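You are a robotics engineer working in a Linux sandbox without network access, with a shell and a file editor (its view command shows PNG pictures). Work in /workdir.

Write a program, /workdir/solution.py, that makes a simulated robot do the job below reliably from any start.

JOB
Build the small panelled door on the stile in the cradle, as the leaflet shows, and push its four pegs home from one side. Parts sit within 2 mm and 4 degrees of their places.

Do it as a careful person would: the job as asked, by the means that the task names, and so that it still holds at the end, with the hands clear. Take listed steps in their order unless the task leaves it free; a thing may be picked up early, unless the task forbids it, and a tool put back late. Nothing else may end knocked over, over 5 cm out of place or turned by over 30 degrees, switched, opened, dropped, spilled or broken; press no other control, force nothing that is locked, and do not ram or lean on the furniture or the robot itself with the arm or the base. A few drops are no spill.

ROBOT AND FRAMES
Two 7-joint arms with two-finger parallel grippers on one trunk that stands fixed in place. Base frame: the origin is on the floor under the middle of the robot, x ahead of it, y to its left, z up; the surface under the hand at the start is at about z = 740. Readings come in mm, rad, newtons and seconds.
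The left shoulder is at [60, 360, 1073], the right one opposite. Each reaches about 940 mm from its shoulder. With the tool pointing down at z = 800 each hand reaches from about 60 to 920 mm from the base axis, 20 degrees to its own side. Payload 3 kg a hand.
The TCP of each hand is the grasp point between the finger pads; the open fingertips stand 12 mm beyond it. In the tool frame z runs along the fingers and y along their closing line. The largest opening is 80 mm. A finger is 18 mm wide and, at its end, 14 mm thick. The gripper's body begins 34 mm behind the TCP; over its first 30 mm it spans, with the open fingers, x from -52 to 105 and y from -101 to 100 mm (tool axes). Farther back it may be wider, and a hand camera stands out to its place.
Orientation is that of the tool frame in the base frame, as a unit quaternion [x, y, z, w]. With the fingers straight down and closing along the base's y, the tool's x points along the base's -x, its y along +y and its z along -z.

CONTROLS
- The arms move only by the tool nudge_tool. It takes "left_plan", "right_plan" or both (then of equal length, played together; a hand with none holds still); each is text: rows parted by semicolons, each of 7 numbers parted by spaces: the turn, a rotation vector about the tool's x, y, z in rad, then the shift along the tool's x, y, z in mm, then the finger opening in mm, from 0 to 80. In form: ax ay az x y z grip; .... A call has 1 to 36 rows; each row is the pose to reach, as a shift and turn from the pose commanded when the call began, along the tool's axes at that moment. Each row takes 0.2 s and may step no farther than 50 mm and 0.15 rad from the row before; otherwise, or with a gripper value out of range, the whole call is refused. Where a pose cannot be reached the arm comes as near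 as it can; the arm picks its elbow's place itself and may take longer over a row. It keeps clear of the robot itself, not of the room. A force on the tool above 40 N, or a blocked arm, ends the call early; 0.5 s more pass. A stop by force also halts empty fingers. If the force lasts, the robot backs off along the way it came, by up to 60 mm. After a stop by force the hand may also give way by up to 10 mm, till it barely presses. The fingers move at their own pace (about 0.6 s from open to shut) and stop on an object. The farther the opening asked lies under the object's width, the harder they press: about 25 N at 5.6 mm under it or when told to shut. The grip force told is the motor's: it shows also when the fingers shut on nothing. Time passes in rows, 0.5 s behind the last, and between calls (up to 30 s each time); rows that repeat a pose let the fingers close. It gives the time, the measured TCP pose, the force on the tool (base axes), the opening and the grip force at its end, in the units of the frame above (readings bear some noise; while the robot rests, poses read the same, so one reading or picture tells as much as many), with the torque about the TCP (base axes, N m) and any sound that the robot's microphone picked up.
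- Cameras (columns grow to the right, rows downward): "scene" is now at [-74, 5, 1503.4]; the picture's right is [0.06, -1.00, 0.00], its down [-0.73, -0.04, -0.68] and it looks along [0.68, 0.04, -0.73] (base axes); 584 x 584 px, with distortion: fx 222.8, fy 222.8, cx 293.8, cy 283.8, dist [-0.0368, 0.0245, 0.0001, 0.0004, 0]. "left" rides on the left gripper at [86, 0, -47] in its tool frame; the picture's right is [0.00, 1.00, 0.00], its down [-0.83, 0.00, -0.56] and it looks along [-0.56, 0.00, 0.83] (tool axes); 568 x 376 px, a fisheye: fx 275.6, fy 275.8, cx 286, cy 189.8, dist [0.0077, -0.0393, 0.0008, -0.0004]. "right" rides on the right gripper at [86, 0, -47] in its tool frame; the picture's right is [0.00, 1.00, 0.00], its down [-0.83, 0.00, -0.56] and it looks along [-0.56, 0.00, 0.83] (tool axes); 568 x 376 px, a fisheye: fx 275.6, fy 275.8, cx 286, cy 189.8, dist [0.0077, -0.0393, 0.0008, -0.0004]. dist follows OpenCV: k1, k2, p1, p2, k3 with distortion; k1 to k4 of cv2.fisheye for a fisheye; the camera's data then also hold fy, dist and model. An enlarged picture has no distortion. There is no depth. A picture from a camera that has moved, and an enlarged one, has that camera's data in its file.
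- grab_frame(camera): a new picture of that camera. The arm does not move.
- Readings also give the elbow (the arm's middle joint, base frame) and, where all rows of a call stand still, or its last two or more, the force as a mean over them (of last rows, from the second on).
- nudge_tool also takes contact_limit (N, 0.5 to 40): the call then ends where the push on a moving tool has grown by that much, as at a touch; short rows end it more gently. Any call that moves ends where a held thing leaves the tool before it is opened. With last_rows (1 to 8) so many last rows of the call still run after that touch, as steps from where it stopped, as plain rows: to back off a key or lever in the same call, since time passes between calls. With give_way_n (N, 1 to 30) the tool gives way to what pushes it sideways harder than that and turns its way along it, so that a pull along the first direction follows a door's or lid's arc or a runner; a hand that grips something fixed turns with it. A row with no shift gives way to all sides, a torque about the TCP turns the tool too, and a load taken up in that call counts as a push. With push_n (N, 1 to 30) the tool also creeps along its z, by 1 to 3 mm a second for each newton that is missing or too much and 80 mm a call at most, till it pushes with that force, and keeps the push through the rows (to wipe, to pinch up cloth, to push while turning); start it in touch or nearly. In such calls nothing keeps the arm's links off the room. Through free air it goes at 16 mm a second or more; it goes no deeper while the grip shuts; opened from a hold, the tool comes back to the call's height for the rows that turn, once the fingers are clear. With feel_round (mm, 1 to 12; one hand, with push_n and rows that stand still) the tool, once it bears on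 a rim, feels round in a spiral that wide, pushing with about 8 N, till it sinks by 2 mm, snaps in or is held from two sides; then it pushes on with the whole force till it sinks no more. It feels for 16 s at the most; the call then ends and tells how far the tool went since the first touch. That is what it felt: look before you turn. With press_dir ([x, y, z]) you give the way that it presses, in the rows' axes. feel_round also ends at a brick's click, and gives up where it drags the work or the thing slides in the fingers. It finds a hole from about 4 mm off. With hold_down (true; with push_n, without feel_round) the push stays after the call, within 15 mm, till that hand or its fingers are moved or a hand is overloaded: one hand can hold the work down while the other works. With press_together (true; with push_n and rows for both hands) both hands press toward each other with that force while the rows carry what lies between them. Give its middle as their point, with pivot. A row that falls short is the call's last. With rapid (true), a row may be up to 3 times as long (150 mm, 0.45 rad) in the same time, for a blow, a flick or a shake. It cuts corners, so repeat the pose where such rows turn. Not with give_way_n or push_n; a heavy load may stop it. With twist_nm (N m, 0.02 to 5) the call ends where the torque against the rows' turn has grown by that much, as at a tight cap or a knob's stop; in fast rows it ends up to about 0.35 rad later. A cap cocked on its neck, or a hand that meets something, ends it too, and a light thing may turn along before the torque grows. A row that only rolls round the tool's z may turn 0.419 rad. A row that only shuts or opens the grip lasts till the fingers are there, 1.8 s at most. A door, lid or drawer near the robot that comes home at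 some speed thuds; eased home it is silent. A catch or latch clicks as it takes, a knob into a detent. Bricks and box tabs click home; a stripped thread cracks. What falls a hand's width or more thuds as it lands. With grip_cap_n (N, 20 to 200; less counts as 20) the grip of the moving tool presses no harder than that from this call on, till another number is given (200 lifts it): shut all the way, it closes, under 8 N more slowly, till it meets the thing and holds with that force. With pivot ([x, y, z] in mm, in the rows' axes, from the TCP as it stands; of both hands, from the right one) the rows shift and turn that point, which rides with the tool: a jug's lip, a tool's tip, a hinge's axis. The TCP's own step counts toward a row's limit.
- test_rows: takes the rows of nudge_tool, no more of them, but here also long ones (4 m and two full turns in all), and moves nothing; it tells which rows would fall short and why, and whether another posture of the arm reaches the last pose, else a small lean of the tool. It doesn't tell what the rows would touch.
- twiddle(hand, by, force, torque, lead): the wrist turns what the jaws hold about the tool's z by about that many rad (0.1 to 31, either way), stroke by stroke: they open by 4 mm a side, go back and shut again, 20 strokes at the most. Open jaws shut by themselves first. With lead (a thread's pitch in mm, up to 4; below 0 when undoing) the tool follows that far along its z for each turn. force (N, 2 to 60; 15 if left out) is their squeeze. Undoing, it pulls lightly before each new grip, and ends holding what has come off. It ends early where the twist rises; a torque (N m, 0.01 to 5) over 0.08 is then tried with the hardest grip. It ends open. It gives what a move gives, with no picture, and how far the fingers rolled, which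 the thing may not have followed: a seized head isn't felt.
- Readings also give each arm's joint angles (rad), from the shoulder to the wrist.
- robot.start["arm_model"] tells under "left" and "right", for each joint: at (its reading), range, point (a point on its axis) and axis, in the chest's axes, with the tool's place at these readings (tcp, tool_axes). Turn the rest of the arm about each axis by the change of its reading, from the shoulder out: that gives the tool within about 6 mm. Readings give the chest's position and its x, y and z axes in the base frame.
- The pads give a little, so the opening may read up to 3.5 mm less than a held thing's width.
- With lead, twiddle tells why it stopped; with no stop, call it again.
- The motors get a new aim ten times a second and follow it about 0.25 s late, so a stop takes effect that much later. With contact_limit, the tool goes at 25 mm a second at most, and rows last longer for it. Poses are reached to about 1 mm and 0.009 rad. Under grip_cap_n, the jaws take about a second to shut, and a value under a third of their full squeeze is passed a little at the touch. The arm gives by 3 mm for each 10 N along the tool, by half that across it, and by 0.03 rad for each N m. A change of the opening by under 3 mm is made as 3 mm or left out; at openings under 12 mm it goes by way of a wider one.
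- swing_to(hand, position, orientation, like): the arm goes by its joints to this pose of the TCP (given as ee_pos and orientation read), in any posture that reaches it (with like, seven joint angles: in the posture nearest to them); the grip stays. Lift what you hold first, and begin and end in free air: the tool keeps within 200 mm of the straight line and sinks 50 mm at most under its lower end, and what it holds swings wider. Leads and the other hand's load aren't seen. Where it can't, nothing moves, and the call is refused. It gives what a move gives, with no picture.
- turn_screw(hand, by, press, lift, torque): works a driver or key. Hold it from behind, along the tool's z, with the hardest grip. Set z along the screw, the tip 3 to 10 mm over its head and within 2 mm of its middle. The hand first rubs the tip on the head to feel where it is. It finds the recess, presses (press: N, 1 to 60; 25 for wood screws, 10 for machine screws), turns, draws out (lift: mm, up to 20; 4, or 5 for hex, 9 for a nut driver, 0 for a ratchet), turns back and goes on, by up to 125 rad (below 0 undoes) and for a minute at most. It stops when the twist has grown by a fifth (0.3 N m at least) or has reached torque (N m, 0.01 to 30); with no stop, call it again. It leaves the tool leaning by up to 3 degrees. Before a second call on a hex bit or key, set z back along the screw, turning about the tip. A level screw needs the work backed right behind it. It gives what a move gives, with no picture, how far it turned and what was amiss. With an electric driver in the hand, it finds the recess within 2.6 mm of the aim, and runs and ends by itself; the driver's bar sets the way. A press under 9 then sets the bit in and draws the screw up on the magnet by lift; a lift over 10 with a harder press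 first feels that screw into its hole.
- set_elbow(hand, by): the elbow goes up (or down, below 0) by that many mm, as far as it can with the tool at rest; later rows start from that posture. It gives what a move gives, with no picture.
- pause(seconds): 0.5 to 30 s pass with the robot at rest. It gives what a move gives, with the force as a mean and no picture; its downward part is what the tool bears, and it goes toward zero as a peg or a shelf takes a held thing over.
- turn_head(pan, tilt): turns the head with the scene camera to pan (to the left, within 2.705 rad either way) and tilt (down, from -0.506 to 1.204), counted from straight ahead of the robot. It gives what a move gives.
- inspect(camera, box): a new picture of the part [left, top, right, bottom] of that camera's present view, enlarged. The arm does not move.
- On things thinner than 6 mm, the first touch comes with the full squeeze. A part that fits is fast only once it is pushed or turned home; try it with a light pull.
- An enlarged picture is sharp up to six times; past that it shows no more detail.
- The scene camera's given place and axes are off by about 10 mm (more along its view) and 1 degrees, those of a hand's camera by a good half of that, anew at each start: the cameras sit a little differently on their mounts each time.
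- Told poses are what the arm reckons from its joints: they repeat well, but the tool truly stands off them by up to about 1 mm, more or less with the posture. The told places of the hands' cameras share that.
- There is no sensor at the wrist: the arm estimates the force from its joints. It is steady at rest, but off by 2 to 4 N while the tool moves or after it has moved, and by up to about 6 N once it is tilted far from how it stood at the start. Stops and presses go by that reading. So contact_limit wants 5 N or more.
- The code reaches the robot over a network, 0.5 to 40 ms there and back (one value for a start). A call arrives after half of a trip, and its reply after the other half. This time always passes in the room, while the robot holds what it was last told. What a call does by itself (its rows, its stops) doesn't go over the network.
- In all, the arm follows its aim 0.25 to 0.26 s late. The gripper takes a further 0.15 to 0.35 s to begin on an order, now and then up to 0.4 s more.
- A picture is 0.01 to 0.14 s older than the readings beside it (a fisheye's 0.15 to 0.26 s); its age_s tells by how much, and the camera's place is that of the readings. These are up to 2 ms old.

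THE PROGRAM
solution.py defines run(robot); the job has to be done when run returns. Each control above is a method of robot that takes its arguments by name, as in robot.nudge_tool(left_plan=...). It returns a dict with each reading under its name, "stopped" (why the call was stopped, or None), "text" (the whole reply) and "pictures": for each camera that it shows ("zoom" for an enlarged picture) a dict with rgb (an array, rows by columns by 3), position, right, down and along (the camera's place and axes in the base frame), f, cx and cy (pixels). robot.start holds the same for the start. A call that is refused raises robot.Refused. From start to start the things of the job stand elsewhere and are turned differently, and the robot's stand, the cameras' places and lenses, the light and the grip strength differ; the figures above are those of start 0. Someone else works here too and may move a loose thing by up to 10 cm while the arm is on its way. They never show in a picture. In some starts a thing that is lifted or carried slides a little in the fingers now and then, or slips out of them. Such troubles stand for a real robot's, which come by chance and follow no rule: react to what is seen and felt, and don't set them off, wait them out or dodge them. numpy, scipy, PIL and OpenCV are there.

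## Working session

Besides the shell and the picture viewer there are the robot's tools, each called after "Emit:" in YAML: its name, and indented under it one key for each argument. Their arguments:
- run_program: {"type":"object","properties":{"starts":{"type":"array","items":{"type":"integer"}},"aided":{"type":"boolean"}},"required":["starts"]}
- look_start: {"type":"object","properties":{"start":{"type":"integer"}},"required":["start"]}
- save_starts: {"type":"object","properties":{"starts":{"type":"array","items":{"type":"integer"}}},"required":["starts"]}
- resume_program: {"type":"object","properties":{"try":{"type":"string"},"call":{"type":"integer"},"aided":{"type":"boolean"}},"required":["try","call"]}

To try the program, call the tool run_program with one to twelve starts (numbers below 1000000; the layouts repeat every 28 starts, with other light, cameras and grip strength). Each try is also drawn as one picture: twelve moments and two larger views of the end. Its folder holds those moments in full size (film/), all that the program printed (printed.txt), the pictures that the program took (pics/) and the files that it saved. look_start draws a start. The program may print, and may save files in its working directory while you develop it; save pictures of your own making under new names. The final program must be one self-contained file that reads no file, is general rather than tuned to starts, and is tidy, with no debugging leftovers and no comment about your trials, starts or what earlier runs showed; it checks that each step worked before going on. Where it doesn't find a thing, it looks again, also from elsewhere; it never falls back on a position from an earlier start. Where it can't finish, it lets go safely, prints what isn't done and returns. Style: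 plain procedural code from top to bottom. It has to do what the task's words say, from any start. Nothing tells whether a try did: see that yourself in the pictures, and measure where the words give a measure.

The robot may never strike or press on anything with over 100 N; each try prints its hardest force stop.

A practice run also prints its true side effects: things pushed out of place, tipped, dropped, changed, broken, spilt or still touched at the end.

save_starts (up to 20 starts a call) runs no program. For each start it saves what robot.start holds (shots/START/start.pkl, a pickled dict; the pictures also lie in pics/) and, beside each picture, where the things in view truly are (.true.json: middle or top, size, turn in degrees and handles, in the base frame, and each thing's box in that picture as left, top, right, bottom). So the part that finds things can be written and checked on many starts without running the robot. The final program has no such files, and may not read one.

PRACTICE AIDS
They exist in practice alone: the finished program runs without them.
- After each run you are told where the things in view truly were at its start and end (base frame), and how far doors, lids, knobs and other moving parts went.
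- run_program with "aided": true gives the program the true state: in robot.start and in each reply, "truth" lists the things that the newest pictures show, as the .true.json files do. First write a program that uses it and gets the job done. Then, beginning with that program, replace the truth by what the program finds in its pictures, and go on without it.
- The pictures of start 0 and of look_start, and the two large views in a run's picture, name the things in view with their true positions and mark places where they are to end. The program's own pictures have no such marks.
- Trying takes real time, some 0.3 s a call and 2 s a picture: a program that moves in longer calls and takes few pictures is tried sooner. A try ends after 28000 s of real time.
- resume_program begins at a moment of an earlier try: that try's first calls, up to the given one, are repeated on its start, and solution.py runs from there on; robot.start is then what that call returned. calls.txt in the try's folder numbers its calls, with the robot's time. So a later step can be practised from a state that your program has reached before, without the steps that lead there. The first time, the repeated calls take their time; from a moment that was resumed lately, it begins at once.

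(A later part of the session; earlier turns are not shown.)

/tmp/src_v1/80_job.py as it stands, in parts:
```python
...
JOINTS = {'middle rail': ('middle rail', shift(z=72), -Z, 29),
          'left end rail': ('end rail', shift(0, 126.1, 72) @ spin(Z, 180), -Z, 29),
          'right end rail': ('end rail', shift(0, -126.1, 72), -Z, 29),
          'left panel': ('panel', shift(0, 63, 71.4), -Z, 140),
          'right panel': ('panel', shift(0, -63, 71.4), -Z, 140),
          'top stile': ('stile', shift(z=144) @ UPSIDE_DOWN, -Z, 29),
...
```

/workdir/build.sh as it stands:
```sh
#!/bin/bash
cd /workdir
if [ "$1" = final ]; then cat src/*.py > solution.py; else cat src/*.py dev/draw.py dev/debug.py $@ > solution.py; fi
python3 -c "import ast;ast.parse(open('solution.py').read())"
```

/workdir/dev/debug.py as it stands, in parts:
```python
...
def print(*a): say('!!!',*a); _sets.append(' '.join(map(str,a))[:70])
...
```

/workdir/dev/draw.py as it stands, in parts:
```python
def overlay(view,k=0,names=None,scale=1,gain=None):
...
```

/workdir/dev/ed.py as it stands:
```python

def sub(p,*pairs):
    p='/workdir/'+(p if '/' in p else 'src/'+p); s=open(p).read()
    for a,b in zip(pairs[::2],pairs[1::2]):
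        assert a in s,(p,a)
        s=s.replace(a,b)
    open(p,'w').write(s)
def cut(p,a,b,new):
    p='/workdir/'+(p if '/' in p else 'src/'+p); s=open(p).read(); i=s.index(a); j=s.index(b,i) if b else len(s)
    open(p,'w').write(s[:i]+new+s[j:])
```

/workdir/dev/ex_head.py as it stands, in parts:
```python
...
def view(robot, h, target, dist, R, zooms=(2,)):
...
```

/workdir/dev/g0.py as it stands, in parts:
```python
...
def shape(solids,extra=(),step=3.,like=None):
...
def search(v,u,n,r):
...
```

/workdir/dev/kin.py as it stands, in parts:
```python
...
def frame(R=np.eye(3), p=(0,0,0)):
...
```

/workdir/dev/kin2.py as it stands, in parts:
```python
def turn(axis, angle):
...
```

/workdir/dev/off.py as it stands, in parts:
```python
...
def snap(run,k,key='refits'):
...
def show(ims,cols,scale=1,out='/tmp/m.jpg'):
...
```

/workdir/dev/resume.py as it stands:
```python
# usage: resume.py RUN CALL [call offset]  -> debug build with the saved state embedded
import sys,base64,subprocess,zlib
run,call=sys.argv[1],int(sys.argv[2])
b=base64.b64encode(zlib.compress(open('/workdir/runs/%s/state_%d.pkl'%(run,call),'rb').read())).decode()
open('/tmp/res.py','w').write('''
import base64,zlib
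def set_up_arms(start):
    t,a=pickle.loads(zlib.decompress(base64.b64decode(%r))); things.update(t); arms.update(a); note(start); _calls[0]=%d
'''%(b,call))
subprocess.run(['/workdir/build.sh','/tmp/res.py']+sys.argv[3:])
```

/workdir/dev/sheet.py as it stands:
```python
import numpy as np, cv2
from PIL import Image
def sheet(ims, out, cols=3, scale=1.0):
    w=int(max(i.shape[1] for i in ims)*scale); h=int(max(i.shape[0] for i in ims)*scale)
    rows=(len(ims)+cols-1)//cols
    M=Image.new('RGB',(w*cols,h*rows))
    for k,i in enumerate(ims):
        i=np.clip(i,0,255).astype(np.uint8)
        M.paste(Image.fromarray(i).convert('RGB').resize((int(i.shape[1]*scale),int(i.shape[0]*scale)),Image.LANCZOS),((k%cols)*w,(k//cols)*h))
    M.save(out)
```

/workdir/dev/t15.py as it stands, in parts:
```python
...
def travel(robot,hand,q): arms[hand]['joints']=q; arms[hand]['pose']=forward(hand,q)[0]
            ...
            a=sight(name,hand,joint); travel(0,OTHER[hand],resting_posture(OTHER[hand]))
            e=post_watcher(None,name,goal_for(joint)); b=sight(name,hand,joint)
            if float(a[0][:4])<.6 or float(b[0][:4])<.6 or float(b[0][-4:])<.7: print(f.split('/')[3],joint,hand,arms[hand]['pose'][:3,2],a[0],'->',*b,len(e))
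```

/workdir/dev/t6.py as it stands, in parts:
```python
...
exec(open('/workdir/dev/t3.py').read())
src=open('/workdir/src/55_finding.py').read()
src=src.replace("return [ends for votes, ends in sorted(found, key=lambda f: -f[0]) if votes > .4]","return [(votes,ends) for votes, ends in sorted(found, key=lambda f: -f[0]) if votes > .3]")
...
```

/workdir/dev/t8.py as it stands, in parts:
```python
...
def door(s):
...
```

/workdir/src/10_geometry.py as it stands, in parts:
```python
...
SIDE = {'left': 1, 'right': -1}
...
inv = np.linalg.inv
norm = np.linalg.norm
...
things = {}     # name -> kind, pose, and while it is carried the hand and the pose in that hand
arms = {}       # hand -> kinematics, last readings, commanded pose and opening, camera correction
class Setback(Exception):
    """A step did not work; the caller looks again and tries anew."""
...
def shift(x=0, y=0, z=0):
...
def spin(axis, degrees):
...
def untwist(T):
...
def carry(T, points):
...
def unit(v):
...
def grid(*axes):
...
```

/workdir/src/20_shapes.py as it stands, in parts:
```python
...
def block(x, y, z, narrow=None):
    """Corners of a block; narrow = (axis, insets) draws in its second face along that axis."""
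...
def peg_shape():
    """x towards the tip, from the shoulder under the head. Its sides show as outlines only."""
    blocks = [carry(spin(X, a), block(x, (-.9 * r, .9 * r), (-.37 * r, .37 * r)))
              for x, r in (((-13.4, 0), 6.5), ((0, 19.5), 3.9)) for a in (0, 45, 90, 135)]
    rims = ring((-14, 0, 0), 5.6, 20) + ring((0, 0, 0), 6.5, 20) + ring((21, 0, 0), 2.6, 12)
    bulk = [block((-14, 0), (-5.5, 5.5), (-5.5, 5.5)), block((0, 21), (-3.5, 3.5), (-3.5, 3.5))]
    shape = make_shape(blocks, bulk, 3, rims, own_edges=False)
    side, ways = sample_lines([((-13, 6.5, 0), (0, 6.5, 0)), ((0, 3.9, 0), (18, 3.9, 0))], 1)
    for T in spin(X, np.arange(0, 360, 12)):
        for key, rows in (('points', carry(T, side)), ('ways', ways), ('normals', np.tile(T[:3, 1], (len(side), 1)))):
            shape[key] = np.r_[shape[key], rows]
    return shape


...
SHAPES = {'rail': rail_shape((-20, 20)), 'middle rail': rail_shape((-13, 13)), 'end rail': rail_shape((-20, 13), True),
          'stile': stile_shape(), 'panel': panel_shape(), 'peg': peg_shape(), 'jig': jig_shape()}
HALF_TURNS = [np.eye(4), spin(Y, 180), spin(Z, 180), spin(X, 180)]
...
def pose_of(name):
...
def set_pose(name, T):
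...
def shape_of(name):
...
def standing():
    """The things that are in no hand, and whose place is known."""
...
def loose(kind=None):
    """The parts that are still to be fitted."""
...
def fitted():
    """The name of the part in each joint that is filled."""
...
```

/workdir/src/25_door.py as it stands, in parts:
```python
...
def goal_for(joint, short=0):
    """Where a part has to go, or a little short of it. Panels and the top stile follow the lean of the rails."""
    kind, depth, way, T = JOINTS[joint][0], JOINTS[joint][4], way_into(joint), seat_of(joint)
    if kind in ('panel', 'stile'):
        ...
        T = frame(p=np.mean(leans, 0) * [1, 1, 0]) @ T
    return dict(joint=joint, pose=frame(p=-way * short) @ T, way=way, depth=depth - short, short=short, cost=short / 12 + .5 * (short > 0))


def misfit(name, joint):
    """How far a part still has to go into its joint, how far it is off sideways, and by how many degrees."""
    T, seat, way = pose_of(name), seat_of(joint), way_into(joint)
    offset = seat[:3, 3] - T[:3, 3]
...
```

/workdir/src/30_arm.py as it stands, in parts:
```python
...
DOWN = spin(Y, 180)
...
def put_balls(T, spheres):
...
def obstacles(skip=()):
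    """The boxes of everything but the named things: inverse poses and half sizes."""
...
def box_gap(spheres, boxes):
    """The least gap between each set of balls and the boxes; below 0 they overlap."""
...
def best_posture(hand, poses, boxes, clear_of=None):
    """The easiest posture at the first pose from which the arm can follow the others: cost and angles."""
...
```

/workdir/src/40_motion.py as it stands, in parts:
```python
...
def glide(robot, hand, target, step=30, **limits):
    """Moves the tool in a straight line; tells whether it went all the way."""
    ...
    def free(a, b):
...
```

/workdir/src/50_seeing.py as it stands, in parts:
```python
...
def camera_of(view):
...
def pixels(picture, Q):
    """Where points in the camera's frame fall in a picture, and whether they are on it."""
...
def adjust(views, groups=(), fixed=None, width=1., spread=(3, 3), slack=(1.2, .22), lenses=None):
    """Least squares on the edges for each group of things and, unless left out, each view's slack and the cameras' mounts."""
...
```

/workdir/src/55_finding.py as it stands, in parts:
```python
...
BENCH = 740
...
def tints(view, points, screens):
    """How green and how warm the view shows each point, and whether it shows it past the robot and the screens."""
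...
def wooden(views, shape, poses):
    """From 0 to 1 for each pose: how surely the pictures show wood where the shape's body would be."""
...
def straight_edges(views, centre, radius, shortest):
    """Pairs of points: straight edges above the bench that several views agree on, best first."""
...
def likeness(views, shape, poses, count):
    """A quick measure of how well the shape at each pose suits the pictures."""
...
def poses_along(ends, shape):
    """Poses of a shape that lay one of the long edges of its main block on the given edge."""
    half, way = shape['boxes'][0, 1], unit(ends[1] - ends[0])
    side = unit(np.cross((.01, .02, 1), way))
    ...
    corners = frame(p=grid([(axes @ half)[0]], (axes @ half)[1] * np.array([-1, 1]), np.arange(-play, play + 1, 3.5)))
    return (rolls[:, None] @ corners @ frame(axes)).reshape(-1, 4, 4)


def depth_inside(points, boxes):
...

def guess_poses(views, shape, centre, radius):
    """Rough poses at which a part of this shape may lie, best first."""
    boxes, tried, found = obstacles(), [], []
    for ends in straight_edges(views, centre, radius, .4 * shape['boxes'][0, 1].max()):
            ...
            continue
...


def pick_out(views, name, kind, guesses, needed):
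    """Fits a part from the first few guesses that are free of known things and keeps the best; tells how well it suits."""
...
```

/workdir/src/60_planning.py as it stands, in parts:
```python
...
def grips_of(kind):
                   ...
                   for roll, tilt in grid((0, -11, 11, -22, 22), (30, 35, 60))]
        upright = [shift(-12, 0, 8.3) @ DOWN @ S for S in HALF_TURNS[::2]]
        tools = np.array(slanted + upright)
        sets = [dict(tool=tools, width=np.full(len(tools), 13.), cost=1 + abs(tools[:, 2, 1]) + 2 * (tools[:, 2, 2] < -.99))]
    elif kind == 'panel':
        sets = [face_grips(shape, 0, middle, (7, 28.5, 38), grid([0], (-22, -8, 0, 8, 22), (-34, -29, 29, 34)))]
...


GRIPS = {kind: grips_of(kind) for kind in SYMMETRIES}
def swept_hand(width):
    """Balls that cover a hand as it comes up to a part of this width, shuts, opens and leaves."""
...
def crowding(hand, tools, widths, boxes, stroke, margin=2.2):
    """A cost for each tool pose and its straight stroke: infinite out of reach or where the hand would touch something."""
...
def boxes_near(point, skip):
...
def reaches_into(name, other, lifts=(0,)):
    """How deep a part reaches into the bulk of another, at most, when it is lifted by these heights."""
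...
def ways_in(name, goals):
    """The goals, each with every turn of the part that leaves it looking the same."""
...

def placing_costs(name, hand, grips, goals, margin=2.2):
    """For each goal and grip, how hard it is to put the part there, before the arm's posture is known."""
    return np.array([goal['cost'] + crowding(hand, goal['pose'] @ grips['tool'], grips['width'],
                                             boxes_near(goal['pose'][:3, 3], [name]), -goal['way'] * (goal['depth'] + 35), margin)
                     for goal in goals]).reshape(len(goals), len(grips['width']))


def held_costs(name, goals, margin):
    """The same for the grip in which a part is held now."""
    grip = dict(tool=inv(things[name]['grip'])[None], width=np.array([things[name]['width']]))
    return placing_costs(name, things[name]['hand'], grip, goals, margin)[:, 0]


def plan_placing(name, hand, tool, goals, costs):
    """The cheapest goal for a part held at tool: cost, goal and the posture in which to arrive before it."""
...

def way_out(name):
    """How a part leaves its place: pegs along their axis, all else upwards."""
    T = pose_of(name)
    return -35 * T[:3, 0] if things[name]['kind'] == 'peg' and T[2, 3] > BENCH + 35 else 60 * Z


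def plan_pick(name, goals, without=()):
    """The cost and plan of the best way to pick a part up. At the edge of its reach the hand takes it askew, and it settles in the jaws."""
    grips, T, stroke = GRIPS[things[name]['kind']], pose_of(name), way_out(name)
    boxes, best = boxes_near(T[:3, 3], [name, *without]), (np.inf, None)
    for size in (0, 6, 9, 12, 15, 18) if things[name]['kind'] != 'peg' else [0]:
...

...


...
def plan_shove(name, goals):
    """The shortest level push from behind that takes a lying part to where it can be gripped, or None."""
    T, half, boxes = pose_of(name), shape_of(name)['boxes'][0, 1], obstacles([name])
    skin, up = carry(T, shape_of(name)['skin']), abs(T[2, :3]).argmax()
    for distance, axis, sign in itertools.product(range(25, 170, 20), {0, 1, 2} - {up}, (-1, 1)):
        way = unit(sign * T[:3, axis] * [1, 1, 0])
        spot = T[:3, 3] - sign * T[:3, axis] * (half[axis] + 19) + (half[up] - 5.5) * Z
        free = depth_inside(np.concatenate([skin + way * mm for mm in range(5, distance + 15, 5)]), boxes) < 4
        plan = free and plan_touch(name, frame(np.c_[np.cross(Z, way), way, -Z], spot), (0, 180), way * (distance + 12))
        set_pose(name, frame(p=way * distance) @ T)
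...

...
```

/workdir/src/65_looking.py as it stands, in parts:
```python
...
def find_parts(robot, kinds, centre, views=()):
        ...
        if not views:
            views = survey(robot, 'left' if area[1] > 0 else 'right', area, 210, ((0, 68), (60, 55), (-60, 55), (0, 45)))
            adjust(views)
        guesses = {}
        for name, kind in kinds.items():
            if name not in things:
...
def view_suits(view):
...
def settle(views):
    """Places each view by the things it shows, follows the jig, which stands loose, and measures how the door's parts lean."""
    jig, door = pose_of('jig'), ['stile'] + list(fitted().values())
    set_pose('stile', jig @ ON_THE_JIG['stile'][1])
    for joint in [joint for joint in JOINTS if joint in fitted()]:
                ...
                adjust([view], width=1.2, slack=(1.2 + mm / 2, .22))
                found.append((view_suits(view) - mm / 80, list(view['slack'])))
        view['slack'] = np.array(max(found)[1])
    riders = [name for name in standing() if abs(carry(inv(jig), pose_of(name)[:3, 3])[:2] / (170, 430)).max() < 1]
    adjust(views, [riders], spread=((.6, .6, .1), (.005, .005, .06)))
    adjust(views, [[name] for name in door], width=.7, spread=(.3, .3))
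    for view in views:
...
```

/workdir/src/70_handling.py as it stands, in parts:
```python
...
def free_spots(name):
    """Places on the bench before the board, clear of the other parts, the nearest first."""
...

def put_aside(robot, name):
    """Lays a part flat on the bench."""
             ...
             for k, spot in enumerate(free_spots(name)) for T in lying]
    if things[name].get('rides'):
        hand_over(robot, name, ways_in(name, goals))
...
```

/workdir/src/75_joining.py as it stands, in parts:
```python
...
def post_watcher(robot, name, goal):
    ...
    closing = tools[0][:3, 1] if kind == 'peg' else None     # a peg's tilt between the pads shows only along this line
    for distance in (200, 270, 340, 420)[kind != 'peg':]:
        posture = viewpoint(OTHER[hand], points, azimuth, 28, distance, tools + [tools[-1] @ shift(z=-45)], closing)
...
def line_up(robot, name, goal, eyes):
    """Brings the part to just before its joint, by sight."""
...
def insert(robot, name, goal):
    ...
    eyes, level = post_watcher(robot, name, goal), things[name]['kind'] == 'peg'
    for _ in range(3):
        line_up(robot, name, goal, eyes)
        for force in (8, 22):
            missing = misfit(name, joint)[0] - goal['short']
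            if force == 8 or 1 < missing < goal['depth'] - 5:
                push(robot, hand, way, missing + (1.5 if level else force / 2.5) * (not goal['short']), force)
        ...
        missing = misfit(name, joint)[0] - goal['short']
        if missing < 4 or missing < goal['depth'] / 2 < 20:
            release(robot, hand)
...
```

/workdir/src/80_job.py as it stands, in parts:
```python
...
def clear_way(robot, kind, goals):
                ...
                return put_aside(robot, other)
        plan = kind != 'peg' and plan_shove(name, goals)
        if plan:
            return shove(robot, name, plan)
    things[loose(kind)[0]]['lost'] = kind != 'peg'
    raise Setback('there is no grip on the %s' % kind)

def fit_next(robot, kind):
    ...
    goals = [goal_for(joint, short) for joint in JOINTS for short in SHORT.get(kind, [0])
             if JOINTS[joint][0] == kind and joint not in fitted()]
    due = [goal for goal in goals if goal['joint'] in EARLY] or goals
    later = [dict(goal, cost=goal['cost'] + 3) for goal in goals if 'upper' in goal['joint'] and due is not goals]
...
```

```bash
cd /workdir && python3 - <<'E'
exec(open('/workdir/dev/ed.py').read())
cut('60_planning.py','def placing_costs(','def held_costs(','''def placing_costs(name, hand, grips, goals, margin=2.2):
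    """For each goal and grip, how hard it is to put the part there, before the arm's posture is known.

    With a peg the hand leans to its own side, so that the other hand can look between its pads and the door."""
    costs = np.zeros((len(goals), len(grips['width'])))
    for k, goal in enumerate(goals):
        tools, boxes = goal['pose'] @ grips['tool'], boxes_near(goal['pose'][:3, 3], [name])
        costs[k] = goal['cost'] + crowding(hand, tools, grips['width'], boxes, -goal['way'] * (goal['depth'] + 35), margin)
        if things[name]['kind'] == 'peg':
            costs[k] += np.maximum(0, tools[:, 1, 2] * SIDE[hand] - tools[:, 2, 2] / 2)
    return costs


''')
sub('75_joining.py',"(200, 270, 340, 420)[kind != 'peg':]","(270, 340, 420)")
s=open('/workdir/dev/t15.py').read()
s=s.replace("            e=post_watcher","""            goals=ways_in(name,[goal_for(joint)]); _,goal,q=plan_placing(name,hand,inv(things[name]['grip']),goals,held_costs(name,goals,.8))
            if goal is None: continue
            travel(0,hand,q); things[name]['grip']=things[name]['grip']@inv(goal['turn'])
            e=post_watcher""").replace("if float(a[0][:4])<.6 or float","if float")
open('/workdir/dev/t15.py','w').write(s)
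E
python3 dev/t15.py
```

```text
020_start31 lower right peg right [ 0.87 -0.18 -0.46] 0.59 d271 vis 1.00 -> 0.59 d270 vis 1.00 [ 0.3  -0.83 -0.47] 2
020_start34 lower right peg right [ 0.86 -0.2  -0.48] 0.59 d270 vis 1.00 -> 0.59 d270 vis 1.00 [ 0.3  -0.83 -0.47] 2
034_start9 lower right peg right [ 0.86 -0.2  -0.46] 0.75 d270 vis 1.00 -> 0.57 d270 vis 1.00 [ 0.3  -0.83 -0.47] 2
036_start15 lower left peg left [ 0.82  0.28 -0.49] 0.55 d270 vis 1.00 -> 0.55 d270 vis 1.00 [ 0.55  0.79 -0.28] 2
041_start17 lower right peg right [ 0.86 -0.2  -0.47] 0.58 d270 vis 1.00 -> 0.58 d270 vis 1.00 [ 0.3  -0.83 -0.47] 2
041_start18 lower right peg right [ 0.86 -0.19 -0.47] 0.58 d270 vis 1.00 -> 0.58 d270 vis 1.00 [ 0.3  -0.83 -0.47] 2
041_start19 lower right peg right [ 0.86 -0.19 -0.46] 0.58 d270 vis 1.00 -> 0.58 d270 vis 1.00 [ 0.3  -0.83 -0.47] 2
041_start20 lower right peg right [ 0.86 -0.19 -0.48] 0.59 d270 vis 1.00 -> 0.59 d270 vis 1.00 [ 0.3  -0.83 -0.47] 2
```

```bash
cd /workdir && python3 - <<'E'
import glob,re,numpy as np
S=[];V=[]
for f in sorted(glob.glob('runs/0[234]*/log.txt')):
    if 'start19' in f: continue
    for l in open(f):
        m=re.search(r'views \[(.*?)\] \[(.*?)\]',l)
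        if m:
            v=list(map(float,m[1].split())); s=list(map(float,m[2].split())); S.append(np.mean(s)); V+=v
            if np.mean(s)>1.9 or min(v)<.36: print(f[5:16],l.strip()[:190])
print(len(S),np.percentile(S,[50,90,97,99]),np.percentile(V,[1,5,25,50]))
E
```

```text
020_start28 [ 285 166]  refit v11 rail 2 score 0.77 n [252] moved [ 0.9 -0.5  0.4 -0.1  0.9  0.5] at [525.  339.1 811.4] views [0.24] [0.3] gap 39.5
020_start28 [ 958 623]  refit v52 peg 3 score 0.74 n [49, 75] moved [-0.3  0.   0.4  0.6  0.  -0.4] at [ 752.5 -146.5  935.1] views [0.34 0.6 ] [0.5 0.6] gap 11.9
020_start31 [ 323 193]  refit v12 rail 1 score 0.83 n [327] moved [-0.   0.3  0.6  0.   0.1  0.6] at [648.6 412.9 820.2] views [0.33] [0.4] gap 22.1
020_start34 [ 269 138]  refit v7 rail 1 score 0.81 n [140] moved [ 0.5  0.   1.3  0.  -0.1  0.3] at [804.9 291.8 822.7] views [0.27] [0.4] gap 40.0
020_start34 [ 393 210]  refit v14 rail 3 score 0.78 n [166] moved [-0.3 -0.2 -0.3  0.2 -0.5  0.2] at [872.8 108.5 823.8] views [0.3] [1.4] gap 39.7
020_start35 [ 172  89]  refit v3 rail 1 score 0.72 n [272] moved [-0.1  0.1  0.6  0.   0.  -0.1] at [524.8 439.8 805.5] views [0.29] [0.2] gap 39.5
020_start35 [ 226 118]  refit v7 rail 2 score 0.81 n [218] moved [-0.2  0.1  0.2 -0.1  0.2 -0.6] at [ 524.6 -190.3  806.2] views [0.25] [0.4] gap 39.5
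020_start35 [ 396 233]  refit v19 rail 2 score 0.84 n [273] moved [ 0.  -0.3 -0.1  0.   0.1 -0.4] at [ 525.6 -190.6  810.6] views [0.25] [0.3] gap 39.5
021_start9/ [ 201 191]  refit v4 rail 2 score 0.83 n [223] moved [-0.  -0.8  0.1 -1.6 -0.6 -0.4] at [600.8  -6.  930.5] views [0.06] [0.3] gap 39.5
021_start9/ [ 225 203]  refit v5 rail 3 score 0.32 n [258] moved [ 0.   0.8  0.3  0.1 -0.   0. ] at [470.1  19.7 911.4] views [0.31] [0.8] gap 39.5
021_start9/ [ 340 290]  refit v7 rail 3 score 0.80 n [269] moved [-0.3  0.6  0.2 -0.1 -0.4  0.2] at [564.6 250.5 813.9] views [0.21] [0.] gap 39.8
021_start9/ [ 529 441]  refit v21 rail 1 score 0.12 n [304] moved [-0. -0.  0. -0. -0. -0.] at [752.3 423.  760.2] views [0.32] [0.3]
024_start9/ [  82 135]  refit v2 rail 3 score 0.40 n [193, 206] moved [-0.2 -1.1  1.6 -0.5  0.   1.1] at [678.2 -12.1 940.9] views [0.58 0.22] [0.5 1. ] gap 41.2
034_start9/ [ 631 589]  refit v19 rail 1 score 0.12 n [305] moved [-0. -0.  0. -0. -0. -0.] at [752.3 423.  760.2] views [0.31] [0.4]
036_start16 [ 646 465]  refit v6 rail 2 score 0.14 n [281] moved [-0.   0.1  0.1  0.  -0.  -0. ] at [851.2 244.2 763.9] views [0.11] [0.4]
036_start16 [1071 803]  refit v7 rail 3 score 0.32 n [499] moved [ 0.1 -0.1  0.1 -0.  -0.  -0. ] at [866.1 120.1 807.7] views [0.18] [0.6]
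036_start37 [ 290 150]  refit v7 rail 1 score 0.66 n [142] moved [-8.1 -1.4 12.2 -1.   7.7 -0.3] at [ 512.6 -291.1  797.1] views [0.] [0.] gap 25.8
036_start37 [ 300 157]  refit v8 rail 1 score 0.86 n [153] moved [ 0.1  0.  -4.8  0.   1.  -0.3] at [ 529.7 -291.   751.4] views [0.46] [4.9]
036_start37 [ 382 221]  refit v14 rail 1 score 0.83 n [305] moved [ 0.2  0.  -0.1 -0.  -0.1  0.1] at [ 529.8 -291.   751.5] views [0.49] [5.2]
036_start37 [ 392 229]  refit v15 rail 1 score 0.80 n [257] moved [-0.5  1.4 -5.3 -0.  -0.4 -0.1] at [ 535. -290.  811.] views [0.23] [0.4] gap 39.6
038_start14 [ 144  89]  refit v3 rail 1 score 0.71 n [209] moved [-0.1  0.4 -0.3 -0.1  0.1 -0.3] at [525.4 339.2 806. ] views [0.35] [0.4] gap 39.8
038_start25 [ 366 250]  refit v19 rail 3 score 0.55 n [123, 444] moved [-0.  -0.2  0.6 -0.  -0.1  0.1] at [790.   55.8 932.5] views [0.  0.7] [0.  0.4] gap 25.7
038_start25 [ 370 254]  refit v20 rail 3 score 0.86 n [125] moved [-0.4  0.1 -0.5  0.  -0.1 -0. ] at [789.7  55.9 932. ] views [0.] [0.] gap 25.7
041_start17 [ 399 240]  refit v16 rail 2 score 0.79 n [208] moved [-0.4  0.4 -0.4 -0.1  0.   0.2] at [779.7 277.1 822.9] views [0.26] [0.5] gap 39.6
1256 [0.6    0.9    1.2    1.3725] [0.3265 0.51   0.59   0.63  ]
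```

```bash
cd /workdir && python3 - <<'E'
exec(open('/workdir/dev/ed.py').read())
sub('65_looking.py',
"found.append((view_suits(view) - mm / 80, list(view['slack'])))","found.append((view_suits(view) - max(mm / 80, norm(view['slack'][:3]) / 40 - .03), list(view['slack'])))",
"""    adjust(views, [riders], spread=((.6, .6, .1), (.005, .005, .06)))
""","""    pushed = np.mean([norm(view['slack'][:3]) for view in views]) > 1.6 and max(map(view_suits, views)) > .52
    adjust(views, [riders], spread=((5, 5, .1), (.005, .005, .7)) if pushed else ((.6, .6, .1), (.005, .005, .06)))
""",
"""(-60, 55), (0, 45)))
            adjust(views)
""","""(-60, 55), (0, 45)))
            settle(views)
            settle(views)
""")
sub('25_door.py',
"""    return dict(joint=joint, pose=frame(p=-way * short) @ T, way=way, depth=depth - short, short=short, cost=short / 12 + .5 * (short > 0))""",
"""    return dict(joint=joint, pose=frame(p=-way * short) @ T, way=way, depth=depth - short, short=short, cost=short / 12 + .5 * (short > 0))


def entered(goal, missing):
    \"\"\"Whether a part that is so far from its goal must be in the joint. The door's top leans away from a peg that misses.\"\"\"
    return goal['depth'] - missing > (14 if 'upper' in goal['joint'] else 5)""")
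sub('75_joining.py',
"""    for _ in range(3):
        line_up(robot, name, goal, eyes)
""","""    for aside in (0, 1.2, -1.2):
        line_up(robot, name, goal, eyes)
        arms[hand]['aim'] = arms[hand]['aim']
        if aside:
            glide(robot, hand, frame(p=aside * unit(np.cross(way, arms[hand]['aim'][:3, 1]))) @ arms[hand]['aim'])
""".replace("        arms[hand]['aim'] = arms[hand]['aim']\n",""),
"if force == 8 or 1 < missing < goal['depth'] - 5:","if force == 8 or (missing > 1 and entered(goal, missing)):",
"if missing < 4 or missing < goal['depth'] / 2 < 20:","if entered(goal, missing) and (missing < 4 or missing < goal['depth'] / 2 < 20):")
sub('80_job.py',
"""             if JOINTS[joint][0] == kind and joint not in fitted()]
""","""             if JOINTS[joint][0] == kind and joint not in fitted() and entered(goal_for(joint, short), 2)]
""")
sub('60_planning.py',
"""    grips, T, stroke = GRIPS[things[name]['kind']], pose_of(name), way_out(name)
""","""    if things[name]['kind'] == 'peg':
        set_pose(name, pose_of(name) @ frame(turn(X, -np.arctan2(*pose_of(name)[2, 1:3]))))
    grips, T, stroke = GRIPS[things[name]['kind']], pose_of(name), way_out(name)
""")
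E
cat > /tmp/z.py <<'E'
exec(open('/workdir/dev/off.py').read())
for k in (1,2,3):
    r,views=snap('041_start19',k,'finds'); t=time.time()
    for i in range(3):
        settle(views); print(untwist(pose_of('jig'))*[1,1,1,57,57,57],np.array([view_suits(v) for v in views]),np.array([norm(v['slack'][:3]) for v in views]))
    g=guess_poses(views,SHAPES['peg'],r['centre'],330); print(len(g),pick_out(views,'peg 4','peg',g,.58),time.time()-t)
    if 'peg 4' in things:
        print(pose_of('peg 4')[:3]); p=plan_pick('peg 4',ways_in('peg 4',[goal_for('upper right peg')])); print(pose_of('peg 4')[:3],p)
E
python3 /tmp/z.py
```

```text
[792.98 -20.51 740.76   0.01   0.04   0.33] [0.7  0.69 0.67 0.72] [0.77 0.69 0.79 1.  ]
[792.99 -20.5  740.75   0.01   0.04   0.34] [0.7  0.69 0.67 0.72] [0.76 0.68 0.79 0.99]
[792.99 -20.5  740.74   0.01   0.04   0.34] [0.7  0.69 0.67 0.72] [0.75 0.68 0.79 0.99]
29 0.37291535375853063 18.818439483642578
[792.3  -20.94 740.75   0.01   0.04   0.11] [0.69 0.71 0.71 0.7 ] [0.82 1.13 0.93 1.56]
[792.55 -21.   740.73   0.01   0.04   0.16] [0.69 0.71 0.71 0.7 ] [0.64 0.72 0.74 1.22]
[792.68 -20.96 740.72   0.01   0.04   0.2 ] [0.69 0.71 0.71 0.7 ] [0.58 0.5  0.69 1.06]
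25 0.6379624271897727 15.848531723022461
[[  -0.71   -0.24    0.66  727.76]
 [  -0.71    0.24   -0.67 -196.81]
 [   0.     -0.94   -0.34  759.6 ]]
[[  -0.71    0.71    0.    727.76]
 [  -0.71   -0.71    0.   -196.81]
 [   0.      0.      1.    759.6 ]] (inf, None)
[793.42 -20.43 740.77   0.01   0.04   0.33] [0.65 0.7  0.66 0.7 ] [0.42 0.64 0.58 0.58]
[793.43 -20.42 740.77   0.01   0.04   0.33] [0.65 0.7  0.66 0.7 ] [0.4  0.64 0.57 0.56]
[793.43 -20.42 740.77   0.01   0.04   0.33] [0.65 0.7  0.66 0.7 ] [0.39 0.65 0.57 0.56]
40 0.3916245361638294 16.66770887374878
```

```bash
cd /workdir && python3 - <<'E'
exec(open('/workdir/dev/ed.py').read())
sub('65_looking.py',"""            settle(views)
            settle(views)
""","""            settle(views)
""")
sub('20_shapes.py',"bulk = [block((-14, 0), (-5.5, 5.5), (-5.5, 5.5)), block((0, 21), (-3.5, 3.5), (-3.5, 3.5))]",
"bulk = [block((-14, 21), (-3.5, 3.5), (-3.5, 3.5)), block((-14, 0), (-5.5, 5.5), (-5.5, 5.5))]")
sub('55_finding.py',"    half, way = shape['boxes'][0, 1], unit(ends[1] - ends[0])","    (middle, half), way = shape['boxes'][0], unit(ends[1] - ends[0])",
"    return (rolls[:, None] @ corners @ frame(axes)).reshape(-1, 4, 4)",
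"""    end_for_end = np.array(HALF_TURNS[:1 + middle.any()]) @ frame(p=-middle)
    return (rolls[:, None, None] @ corners[:, None] @ frame(axes) @ end_for_end).reshape(-1, 4, 4)""")
sub('60_planning.py',"""        upright = [shift(-12, 0, 8.3) @ DOWN @ S for S in HALF_TURNS[::2]]
        tools = np.array(slanted + upright)
        sets = [dict(tool=tools, width=np.full(len(tools), 13.), cost=1 + abs(tools[:, 2, 1]) + 2 * (tools[:, 2, 2] < -.99))]
""","""        by_the_tips = [shift(-8.5 - 5 * (a >= 0), 0, 12 * np.cos(a) + 9 * abs(np.sin(a)) - 3.7) @ frame(turn(Y, np.pi - a)) @ S
                       for a in np.radians(np.arange(-45, 46, 15)) for S in HALF_TURNS[::2]]
        tools = np.array(slanted + by_the_tips)
        sets = [dict(tool=tools, width=np.full(len(tools), 13.), cost=1 + abs(tools[:, 2, 1]) + (tools[:, 2, 3] > 6) * (4 + 2 * tools[:, 2, 2]))]
""",
"""    T, half, boxes = pose_of(name), shape_of(name)['boxes'][0, 1], obstacles([name])""","""    T, (middle, half), boxes = pose_of(name), shape_of(name)['boxes'][0], obstacles([name])""",
"spot = T[:3, 3] - sign * T[:3, axis]","spot = carry(T, middle) - sign * T[:3, axis]")
cut('70_handling.py','def put_aside(',"    if things[name].get('rides'):",'''def resting_places(name):
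    """Goals at which a part lies flat on the bench."""
    sides = (0, 180) if things[name]['kind'] == 'peg' else (-90, 90)
    lying = [spin(Z, yaw) @ spin(Y, side) for yaw, side in grid(np.arange(0, 180, 30), sides)]
    height = carry(lying[0], shape_of(name)['corners'])[:, 2].max()
    return [dict(pose=frame(p=spot + height * Z) @ T, way=-Z, depth=20, cost=k / 2) for k, spot in enumerate(free_spots(name)) for T in lying]


def put_aside(robot, name):
    """Lays a part down in the open."""
    goals = resting_places(name)
''')
sub('80_job.py',"""        plan = kind != 'peg' and plan_shove(name, goals)
""","""        aside = resting_places(name) if kind == 'peg' else []
        if aside and plan_pick(name, ways_in(name, aside))[1]:
            put_aside(robot, name)
            raise Setback('the %s had to be laid down for a new grip' % name)
        plan = plan_shove(name, goals + aside[:12])
""","""    things[loose(kind)[0]]['lost'] = kind != 'peg'
""","""    things[loose(kind)[0]]['lost'] = not in_block(loose(kind)[0])
""")
sub('60_planning.py','''def way_out(name):
    """How a part leaves its place: pegs along their axis, all else upwards."""
    T = pose_of(name)
    return -35 * T[:3, 0] if things[name]['kind'] == 'peg' and T[2, 3] > BENCH + 35 else 60 * Z
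''','''def in_block(name):
    return things[name]['kind'] == 'peg' and reaches_into(name, 'jig') > 6


def way_out(name):
    """How a part leaves its place: a peg in the peg block along its axis, all else upwards."""
    return -35 * pose_of(name)[:3, 0] if in_block(name) else 60 * Z
''')
E
cat > /tmp/z.py <<'E'
exec(open('/workdir/dev/off.py').read())
r,views=snap('041_start19',0); print([in_block('peg %d'%k) for k in (1,2,3,4)])
for k in (1,2,3,4,5):
    r,views=snap('041_start19',k,'finds'); t=time.time()
    settle(views)
    g=guess_poses(views,SHAPES['peg'],r['centre'],330); print(r['centre'],len(g),[round(norm(T[:3,3]-(729,-196,759))) for T in g[:8]],pick_out(views,'peg 4','peg',g,.58),time.time()-t)
    if 'peg 4' in things and k==1:
        p=plan_pick('peg 4',ways_in('peg 4',[goal_for('upper right peg',s) for s in (0,3)])); print(pose_of('peg 4')[:3],p)
        p=plan_pick('peg 4',ways_in('peg 4',resting_places('peg 4'))); print(p,time.time()-t)
E
python3 /tmp/z.py
```

```text
[np.True_, np.True_, np.True_, np.True_]
[ 777.94 -146.36  770.  ] 26 [261, 230, 141, 250, 136, 145, 319, 202] 0.39552928224836126 27.249576807022095
[731.81 -20.65 760.81] 20 [245, 259, 255, 247, 251, 151, 222, 135] 0.6368838706847779 21.589173793792725
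[ 731.97 -350.65  760.77] 21 [122, 125, 346, 282, 99, 303, 137, 254] 0.40259911406902466 23.118831157684326
[531.81 -20.75 760.96] 43 [250, 168, 150, 151, 257, 241, 453, 200] 0.38499785904193473 22.839716911315918
[ 531.97 -350.75  760.92] 14 [152, 163, 267, 401, 357, 151, 319, 315] 0.36888477423563915 18.832617044448853
```

```bash
cd /workdir && cat > /tmp/z.py <<'E'
exec(open('/workdir/dev/off.py').read())
ims=[]
for k in (1,3,5):
    r,views=snap('041_start19',k,'finds'); t=time.time()
    settle(views); shape=SHAPES['peg']
    T=frame(turn(Z,np.radians(-135)),(729,-196.5,759.3))
    E=straight_edges(views,r['centre'],330,7); d=[norm(e.mean(0)-carry(T,3*X)) for e in E]
    boxes=obstacles(); free=[depth_inside(e[:,None],boxes).min()<=-2.5 for e in E]
    print(len(E),[(i,sum(free[:i]),round(x)) for i,x in enumerate(d) if x<14],likeness(views,shape,T[None],5000),wooden(views,shape,T[None]))
    print(pick_out(views,'peg 4','peg',[T],.58)); 
    for v in views:
        p=v['pictures'][0]; uv=pixels(p,carry(inv(camera_of(v)),T[:3,3]))[0].astype(int)
        im=overlay(v,0,names=['stile'])[uv[1]-40:uv[1]+40,uv[0]-40:uv[0]+40]; ims.append(cv2.resize(im,(320,320)))
show(ims,4)
E
python3 /tmp/z.py
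```

```text
1427 [(127, np.int64(65), 4), (142, np.int64(76), 12), (171, np.int64(90), 9), (172, np.int64(91), 9), (178, np.int64(93), 8), (182, np.int64(95), 12), (189, np.int64(101), 12), (195, np.int64(105), 11), (290, np.int64(164), 8), (359, np.int64(210), 12), (414, np.int64(253), 12), (552, np.int64(349), 10), (598, np.int64(383), 6), (827, np.int64(546), 10)] [0.44] [1.]
0.6472345865177926
1274 [(175, np.int64(100), 11), (218, np.int64(121), 11), (231, np.int64(128), 9), (239, np.int64(133), 12), (258, np.int64(144), 9), (281, np.int64(163), 7), (404, np.int64(245), 10), (416, np.int64(254), 13), (457, np.int64(280), 9), (611, np.int64(392), 7), (669, np.int64(438), 13), (728, np.int64(491), 9), (955, np.int64(688), 13)] [0.48] [1.]
0.6740712408034839
1114 [(111, np.int64(80), 12), (133, np.int64(93), 11), (154, np.int64(108), 12), (170, np.int64(121), 11), (202, np.int64(146), 8), (226, np.int64(168), 8), (250, np.int64(189), 8), (624, np.int64(535), 8)] [0.29] [1.]
0
```

View /tmp/m.jpg

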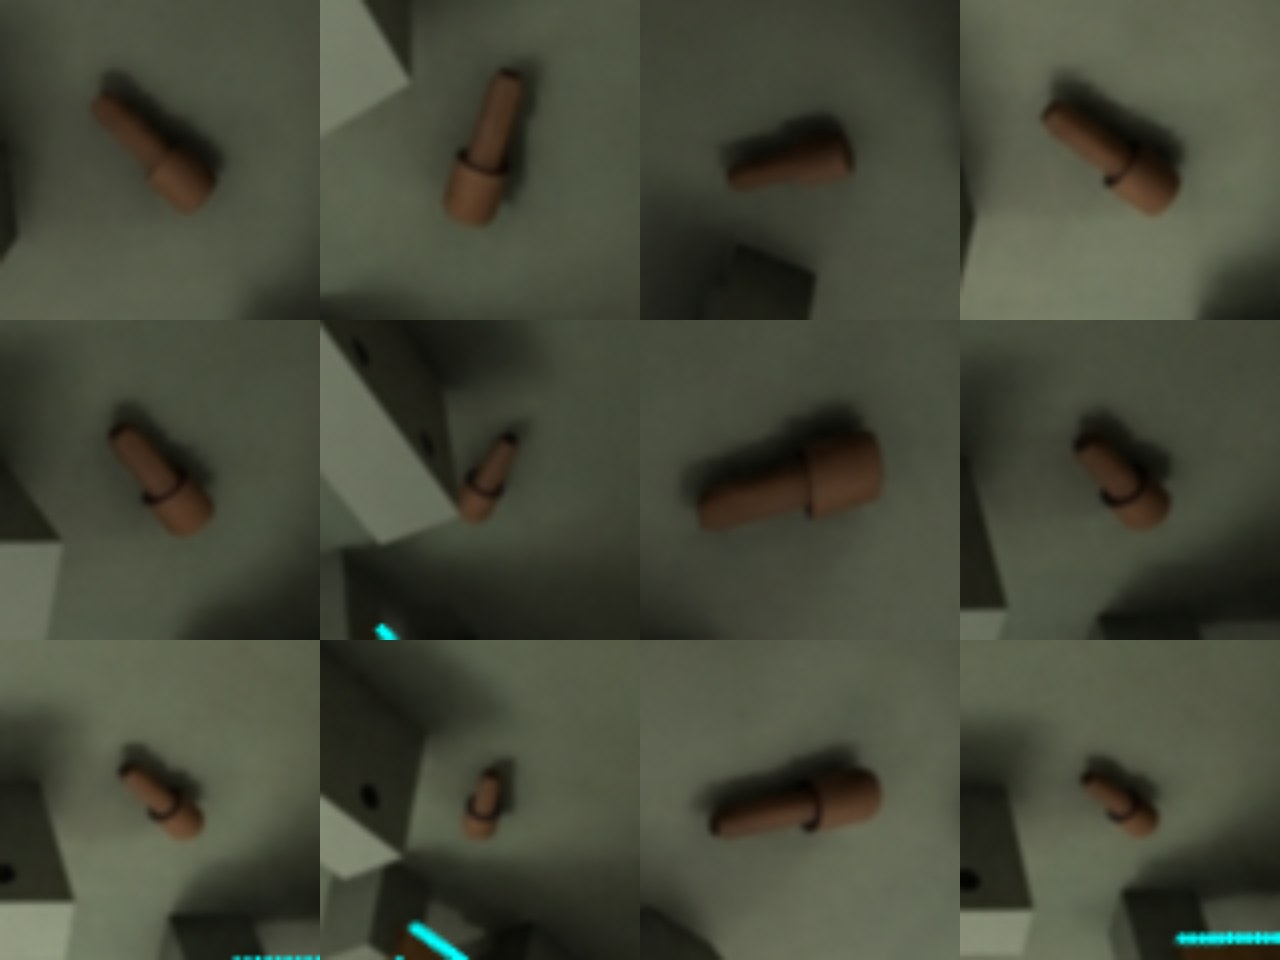

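```bash
cd /workdir && python3 - <<'E'
exec(open('/workdir/dev/ed.py').read())
sub('55_finding.py',"    (middle, half), way = shape['boxes'][0], unit(ends[1] - ends[0])","    half, way = shape['boxes'][0, 1], unit(ends[1] - ends[0])",
"""    end_for_end = np.array(HALF_TURNS[:1 + middle.any()]) @ frame(p=-middle)
    return (rolls[:, None, None] @ corners[:, None] @ frame(axes) @ end_for_end).reshape(-1, 4, 4)""","    return (rolls[:, None] @ corners @ frame(axes)).reshape(-1, 4, 4)",
'''def guess_poses(views, shape, centre, radius):
    """Rough poses at which a part of this shape may lie, best first."""
''','''def over_board(points):
    return (abs(carry(inv(pose_of('jig')), points)[..., :2]) < (170, 430)).all(-1)


def guess_peg(views, centre, radius):
    """Rough poses of a peg that lies on the board or the bench: at the spots that are redder than what is round them."""
    span = np.arange(-radius, radius, 3.)
    points = grid(span + centre[0], span + centre[1], [BENCH + 6.5])
    points[:, 2] += 12 * over_board(points)
    green, _, shown = np.swapaxes([tints(view, points, standing()) for view in views], 0, 1)
    red = np.where(shown.sum(0) > 1, (1 - shown - green).min(0), -.04).reshape(len(span), -1)
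    spots = cv2.blur(cv2.morphologyEx(np.float32(red), cv2.MORPH_TOPHAT, np.ones((7, 7))), (3, 3))
    poses = (frame(p=points[np.argsort(-spots.ravel())[:60]])[:, None] @ spin(Z, np.arange(0, 360, 12))).reshape(-1, 4, 4)
    return list(poses[np.argsort(-likeness(views, SHAPES['peg'], poses, 1000))[:100]])


def guess_poses(views, shape, centre, radius):
    """Rough poses at which a part of this shape may lie, best first."""
    if shape is SHAPES['peg']:
        return guess_peg(views, centre, radius)
''')
sub('65_looking.py',"if abs(carry(inv(jig), pose_of(name)[:3, 3])[:2] / (170, 430)).max() < 1]","if over_board(pose_of(name)[:3, 3])]",
"""    jig, door = pose_of('jig'), ['stile'] + list(fitted().values())
    set_pose('stile', jig @""","""    door = ['stile'] + list(fitted().values())
    set_pose('stile', pose_of('jig') @""")
E
cat > /tmp/z.py <<'E'
exec(open('/workdir/dev/off.py').read())
for k in (1,2,3,4,5):
    r,views=snap('041_start19',k,'finds'); t=time.time()
    settle(views)
    g=guess_poses(views,SHAPES['peg'],r['centre'],330); print(r['centre'],len(g),[round(norm(T[:3,3]-(729,-196,759))) for T in g[:8]],pick_out(views,'peg 4','peg',g,.58),time.time()-t)
    if 'peg 4' in things and k==1:
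        p=plan_pick('peg 4',ways_in('peg 4',[goal_for('upper right peg',s) for s in (0,3)])); print(pose_of('peg 4')[:3],p)
        p=plan_pick('peg 4',ways_in('peg 4',resting_places('peg 4'))); print(p,time.time()-t)
E
python3 /tmp/z.py
```

```text
[ 777.94 -146.36  770.  ] 100 [2, 3, 5, 2, 7, 9, 5, 2] 0.6593650304882008 6.69438362121582
[[  -0.7     0.71   -0.    728.49]
 [  -0.71   -0.7    -0.   -196.55]
 [  -0.     -0.      1.    759.61]] (inf, None)
(inf, None) 7.042979955673218
[731.81 -20.65 760.81] 100 [6, 10, 4, 6, 6, 3, 6, 2] 0.6388523733328927 6.107490539550781
[ 731.97 -350.65  760.77] 100 [2, 1, 3, 3, 6, 8, 2, 3] 0.6796587248275131 5.407106876373291
[531.81 -20.75 760.96] 100 [7, 5, 5, 8, 8, 7, 8, 3] 0.6553727375881736 5.405442714691162
[ 531.97 -350.75  760.92] 100 [5, 5, 2, 4, 4, 8, 5, 2] 0.7237692733981594 4.840362310409546
```

```bash
cd /workdir && cat > /tmp/z.py <<'E'
exec(open('/workdir/dev/off.py').read())
r,views=snap('041_start19',1,'finds'); settle(views)
name='peg 4'; things[name]=dict(kind='peg',pose=frame(turn(Z,np.radians(-135)),(728.5,-196.5,759.6)))
G=GRIPS['peg']; T=pose_of(name); boxes=boxes_near(T[:3,3],[name])
for t in G['tool'][15:]:
    s=put_balls(T@t,swept_hand(13)); g=box_gap(s[:,None],boxes); print((T@t)[:3,2],g.min().round(1),swept_hand(13)[g.argmin()],s[g.argmin(),:3], best_posture('right',[T@t@shift(z=-70),T@t],obstacles())[0])
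E
python3 /tmp/z.py
```

```text
[ 0.5   0.5  -0.71] -14.8 [  0.  42. -54.  19.] [ 737.21 -247.19  808.93] 0.00783790432197999
[ 0.5   0.5  -0.71] -21.1 [ 90.   0. -66.  22.] [ 656.51 -268.49  753.78] 0.005762308630841905
[ 0.35  0.35 -0.87] -7.7 [ -7.    38.57 -41.     7.  ] [ 743.   -236.55  802.8 ] 0.006449781713246119
[ 0.35  0.35 -0.87] -7.7 [  7.   -38.57 -41.     7.  ] [ 743.   -236.55  802.8 ] 0.006008037950341951
[ 0.18  0.18 -0.97] -23.4 [ 90.   0. -66.  22.] [ 783.9  -141.1   856.87] 0.14185743384228972
[ 0.18  0.18 -0.97] -0.6 [  7.   -38.57 -41.     7.  ] [ 749.5  -230.05  807.61] 0.004311323976879802
[-0. -0. -1.] -19.2 [ 90.   0. -66.  22.] [ 801.69 -123.31  833.9 ] 0.1302061749673062
[-0. -0. -1.] -2.1 [-46. -10. -52.   7.] [ 777.64 -161.5   819.9 ] 0.005275526343546199
[-0.18 -0.18 -0.97] -40.0 [   0.    0. -195.   49.] [ 773.73 -151.27  958.18] 0.18155850423706876
[-0.18 -0.18 -0.97] -40.0 [   0.    0. -195.   49.] [ 773.73 -151.27  958.18] 0.007404936236420348
[-0.35 -0.35 -0.87] -55.8 [   0.    0. -145.   49.] [ 789.31 -135.69  896.37] inf
[-0.35 -0.35 -0.87] -55.8 [   0.    0. -145.   49.] [ 789.31 -135.69  896.37] inf
[-0.5  -0.5  -0.71] -38.7 [   0.    0. -145.   49.] [ 810.55 -114.45  873.28] inf
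[-0.5  -0.5  -0.71] -38.7 [   0.    0. -145.   49.] [ 810.55 -114.45  873.28] inf
```

```bash
cd /workdir && python3 - <<'E'
exec(open('/workdir/dev/ed.py').read())
sub('60_planning.py',"spot), (0, 180), way * (distance + 12))","spot), rolls, way * (distance + 12))",
"""abs(T[2, :3]).argmax()
""","""abs(T[2, :3]).argmax()
    rolls = range(0, 360, 30 if things[name]['kind'] == 'peg' else 180)
""")
E
cat > /tmp/z.py <<'E'
exec(open('/workdir/dev/off.py').read())
r,views=snap('041_start19',1,'finds'); settle(views)
name='peg 4'; rng=np.random.default_rng(1); J=pose_of('jig')
goals=[goal_for('upper right peg',s) for s in (0,3)]
for k in range(40):
    v=(rng.uniform(-170,-18),rng.uniform(-400,200),rng.uniform(0,360))
    things[name]=dict(kind='peg',pose=frame(turn(Z,np.radians(-135)),(728.5,-196.5,759.6)) if k==0 else J@shift(v[0],v[1],18.5)@spin(Z,v[2]))
    if reaches_into(name,'jig')>0: continue
    t=time.time(); aside=resting_places(name)
    res='direct' if plan_pick(name,ways_in(name,goals))[1] else 'aside' if plan_pick(name,ways_in(name,aside))[1] else None
    if not res:
        p=plan_shove(name,goals+aside[:12]); res=p and ('shove',p['stroke'],p['tool'][:3,2])
    print(np.round(v),res,round(time.time()-t))
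E
python3 /tmp/z.py
```

```text
[-92. 170.  52.] ('shove', array([-26.16,  26.16,  -0.  ]), array([ 0.,  0., -1.])) 1
[ -26. -213.  152.] None 0
[ -44. -154.  198.] ('shove', array([ 11.55, -35.15,  -0.  ]), array([ 0.69, -0.14, -0.71])) 1
[-166.   52.  194.] direct 0
[-120.   73.  109.] aside 1
[-101. -320.  145.] ('shove', array([-32.32, -46.95,  -0.  ]), array([ 0.26, -0.02, -0.97])) 1
[-139. -243.  270.] direct 0
[-127. -109.  353.] direct 0
[-128. -304.  349.] direct 0
[ -92. -330.  224.] None 1
[-52. -32. 330.] direct 0
[-164.  -83.  165.] direct 0
[-161.  -15.  307.] direct 0
[-93. -93. 271.] ('shove', array([-56.98,  -1.42,  -0.  ]), array([ 0.,  0., -1.])) 2
[-148.   92.  246.] direct 0
[-141. -351.  308.] direct 0
[-39. 126. 170.] ('shove', array([-16.47, -95.59,  -0.  ]), array([ 0.49, -0.08, -0.87])) 2
[-128. -396.  232.] direct 0
[-61. 101. 101.] ('shove', array([-15.76,  75.37,   0.  ]), array([ 0.48, -0.16, -0.87])) 2
[-137.  -16.  290.] direct 0
[ -34. -146.  212.] None 1
[-166.    4.  331.] direct 0
[-44. 131. 238.] None 1
[-133.   61.   76.] direct 0
[-145. -175.  114.] direct 0
[-169. -243.  152.] direct 0
[-154.  -20.  137.] direct 0
[-60.  -8. 155.] aside 1
[-38. -21. 292.] None 1
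[-118.  -74.   71.] direct 0
[ -19. -254.   92.] None 1
[-159. -245.  275.] direct 0
[-106.   -1.  164.] direct 0
```

```bash
cd /workdir && python3 dev/resume.py 041_start19 704
```

```text
(no output)
```

Emit:
resume_program:
  try: "041_start19"
  call: 704

```text
start 19: the program ran to its end; ended at 1007 s after 210 calls; force stops 0; side effects: none; picture: runs/044_start19/film.png
truly, at the start (base frame, mm): end rail middle [849.0, 274.0, 763.0], turned -84.0 degrees; end rail middle [744.0, 188.0, 795.0], turned -94.0 degrees; middle rail middle [811.0, 233.0, 779.0], turned -118.0 degrees; raised panel middle [820.0, -310.0, 812.0], turned -90.0 degrees; raised panel middle [895.0, -310.0, 812.0], turned -90.0 degrees; grooved stile middle [672.0, -10.0, 772.0], turned -90.0 degrees; door peg middle [723.0, -255.0, 792.0], turned -90.0 degrees; door peg middle [723.0, -295.0, 792.0], turned -90.0 degrees; door peg middle [723.0, -335.0, 792.0], turned -90.0 degrees; door peg middle [723.0, -375.0, 792.0], turned -90.0 degrees; grooved stile middle [790.0, -20.0, 796.0], turned -90.0 degrees
truly, at the end (base frame, mm): end rail middle [792.0, 106.0, 868.0], turned -89.0 degrees; end rail middle [794.0, -146.0, 868.0], turned 90.0 degrees; middle rail middle [793.0, -20.0, 868.0], turned 91.0 degrees; raised panel middle [794.0, -83.0, 868.0], turned -89.0 degrees; raised panel middle [793.0, 43.0, 868.0], turned 91.0 degrees; grooved stile middle [793.0, -21.0, 940.0], turned 90.0 degrees; door peg middle [784.0, 106.0, 801.0], turned -89.0 degrees; door peg middle [786.0, -146.0, 801.0], turned -90.0 degrees; door peg middle [784.0, 105.0, 935.0], turned -86.0 degrees; door peg middle [787.0, -147.0, 935.0], turned 89.0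 degrees; grooved stile middle [793.0, -20.0, 796.0], turned -90.0 degrees
fitted 10 proud [0.8, 0.8, 0.6, 0.4, 0.7, 0.9, 0.0, 0.6, 0.2, 0.4] ['the peg 4 was not seen to slide', 'the peg 4 had to be laid down for a new grip', 'the door is built and pegged'] 3
```

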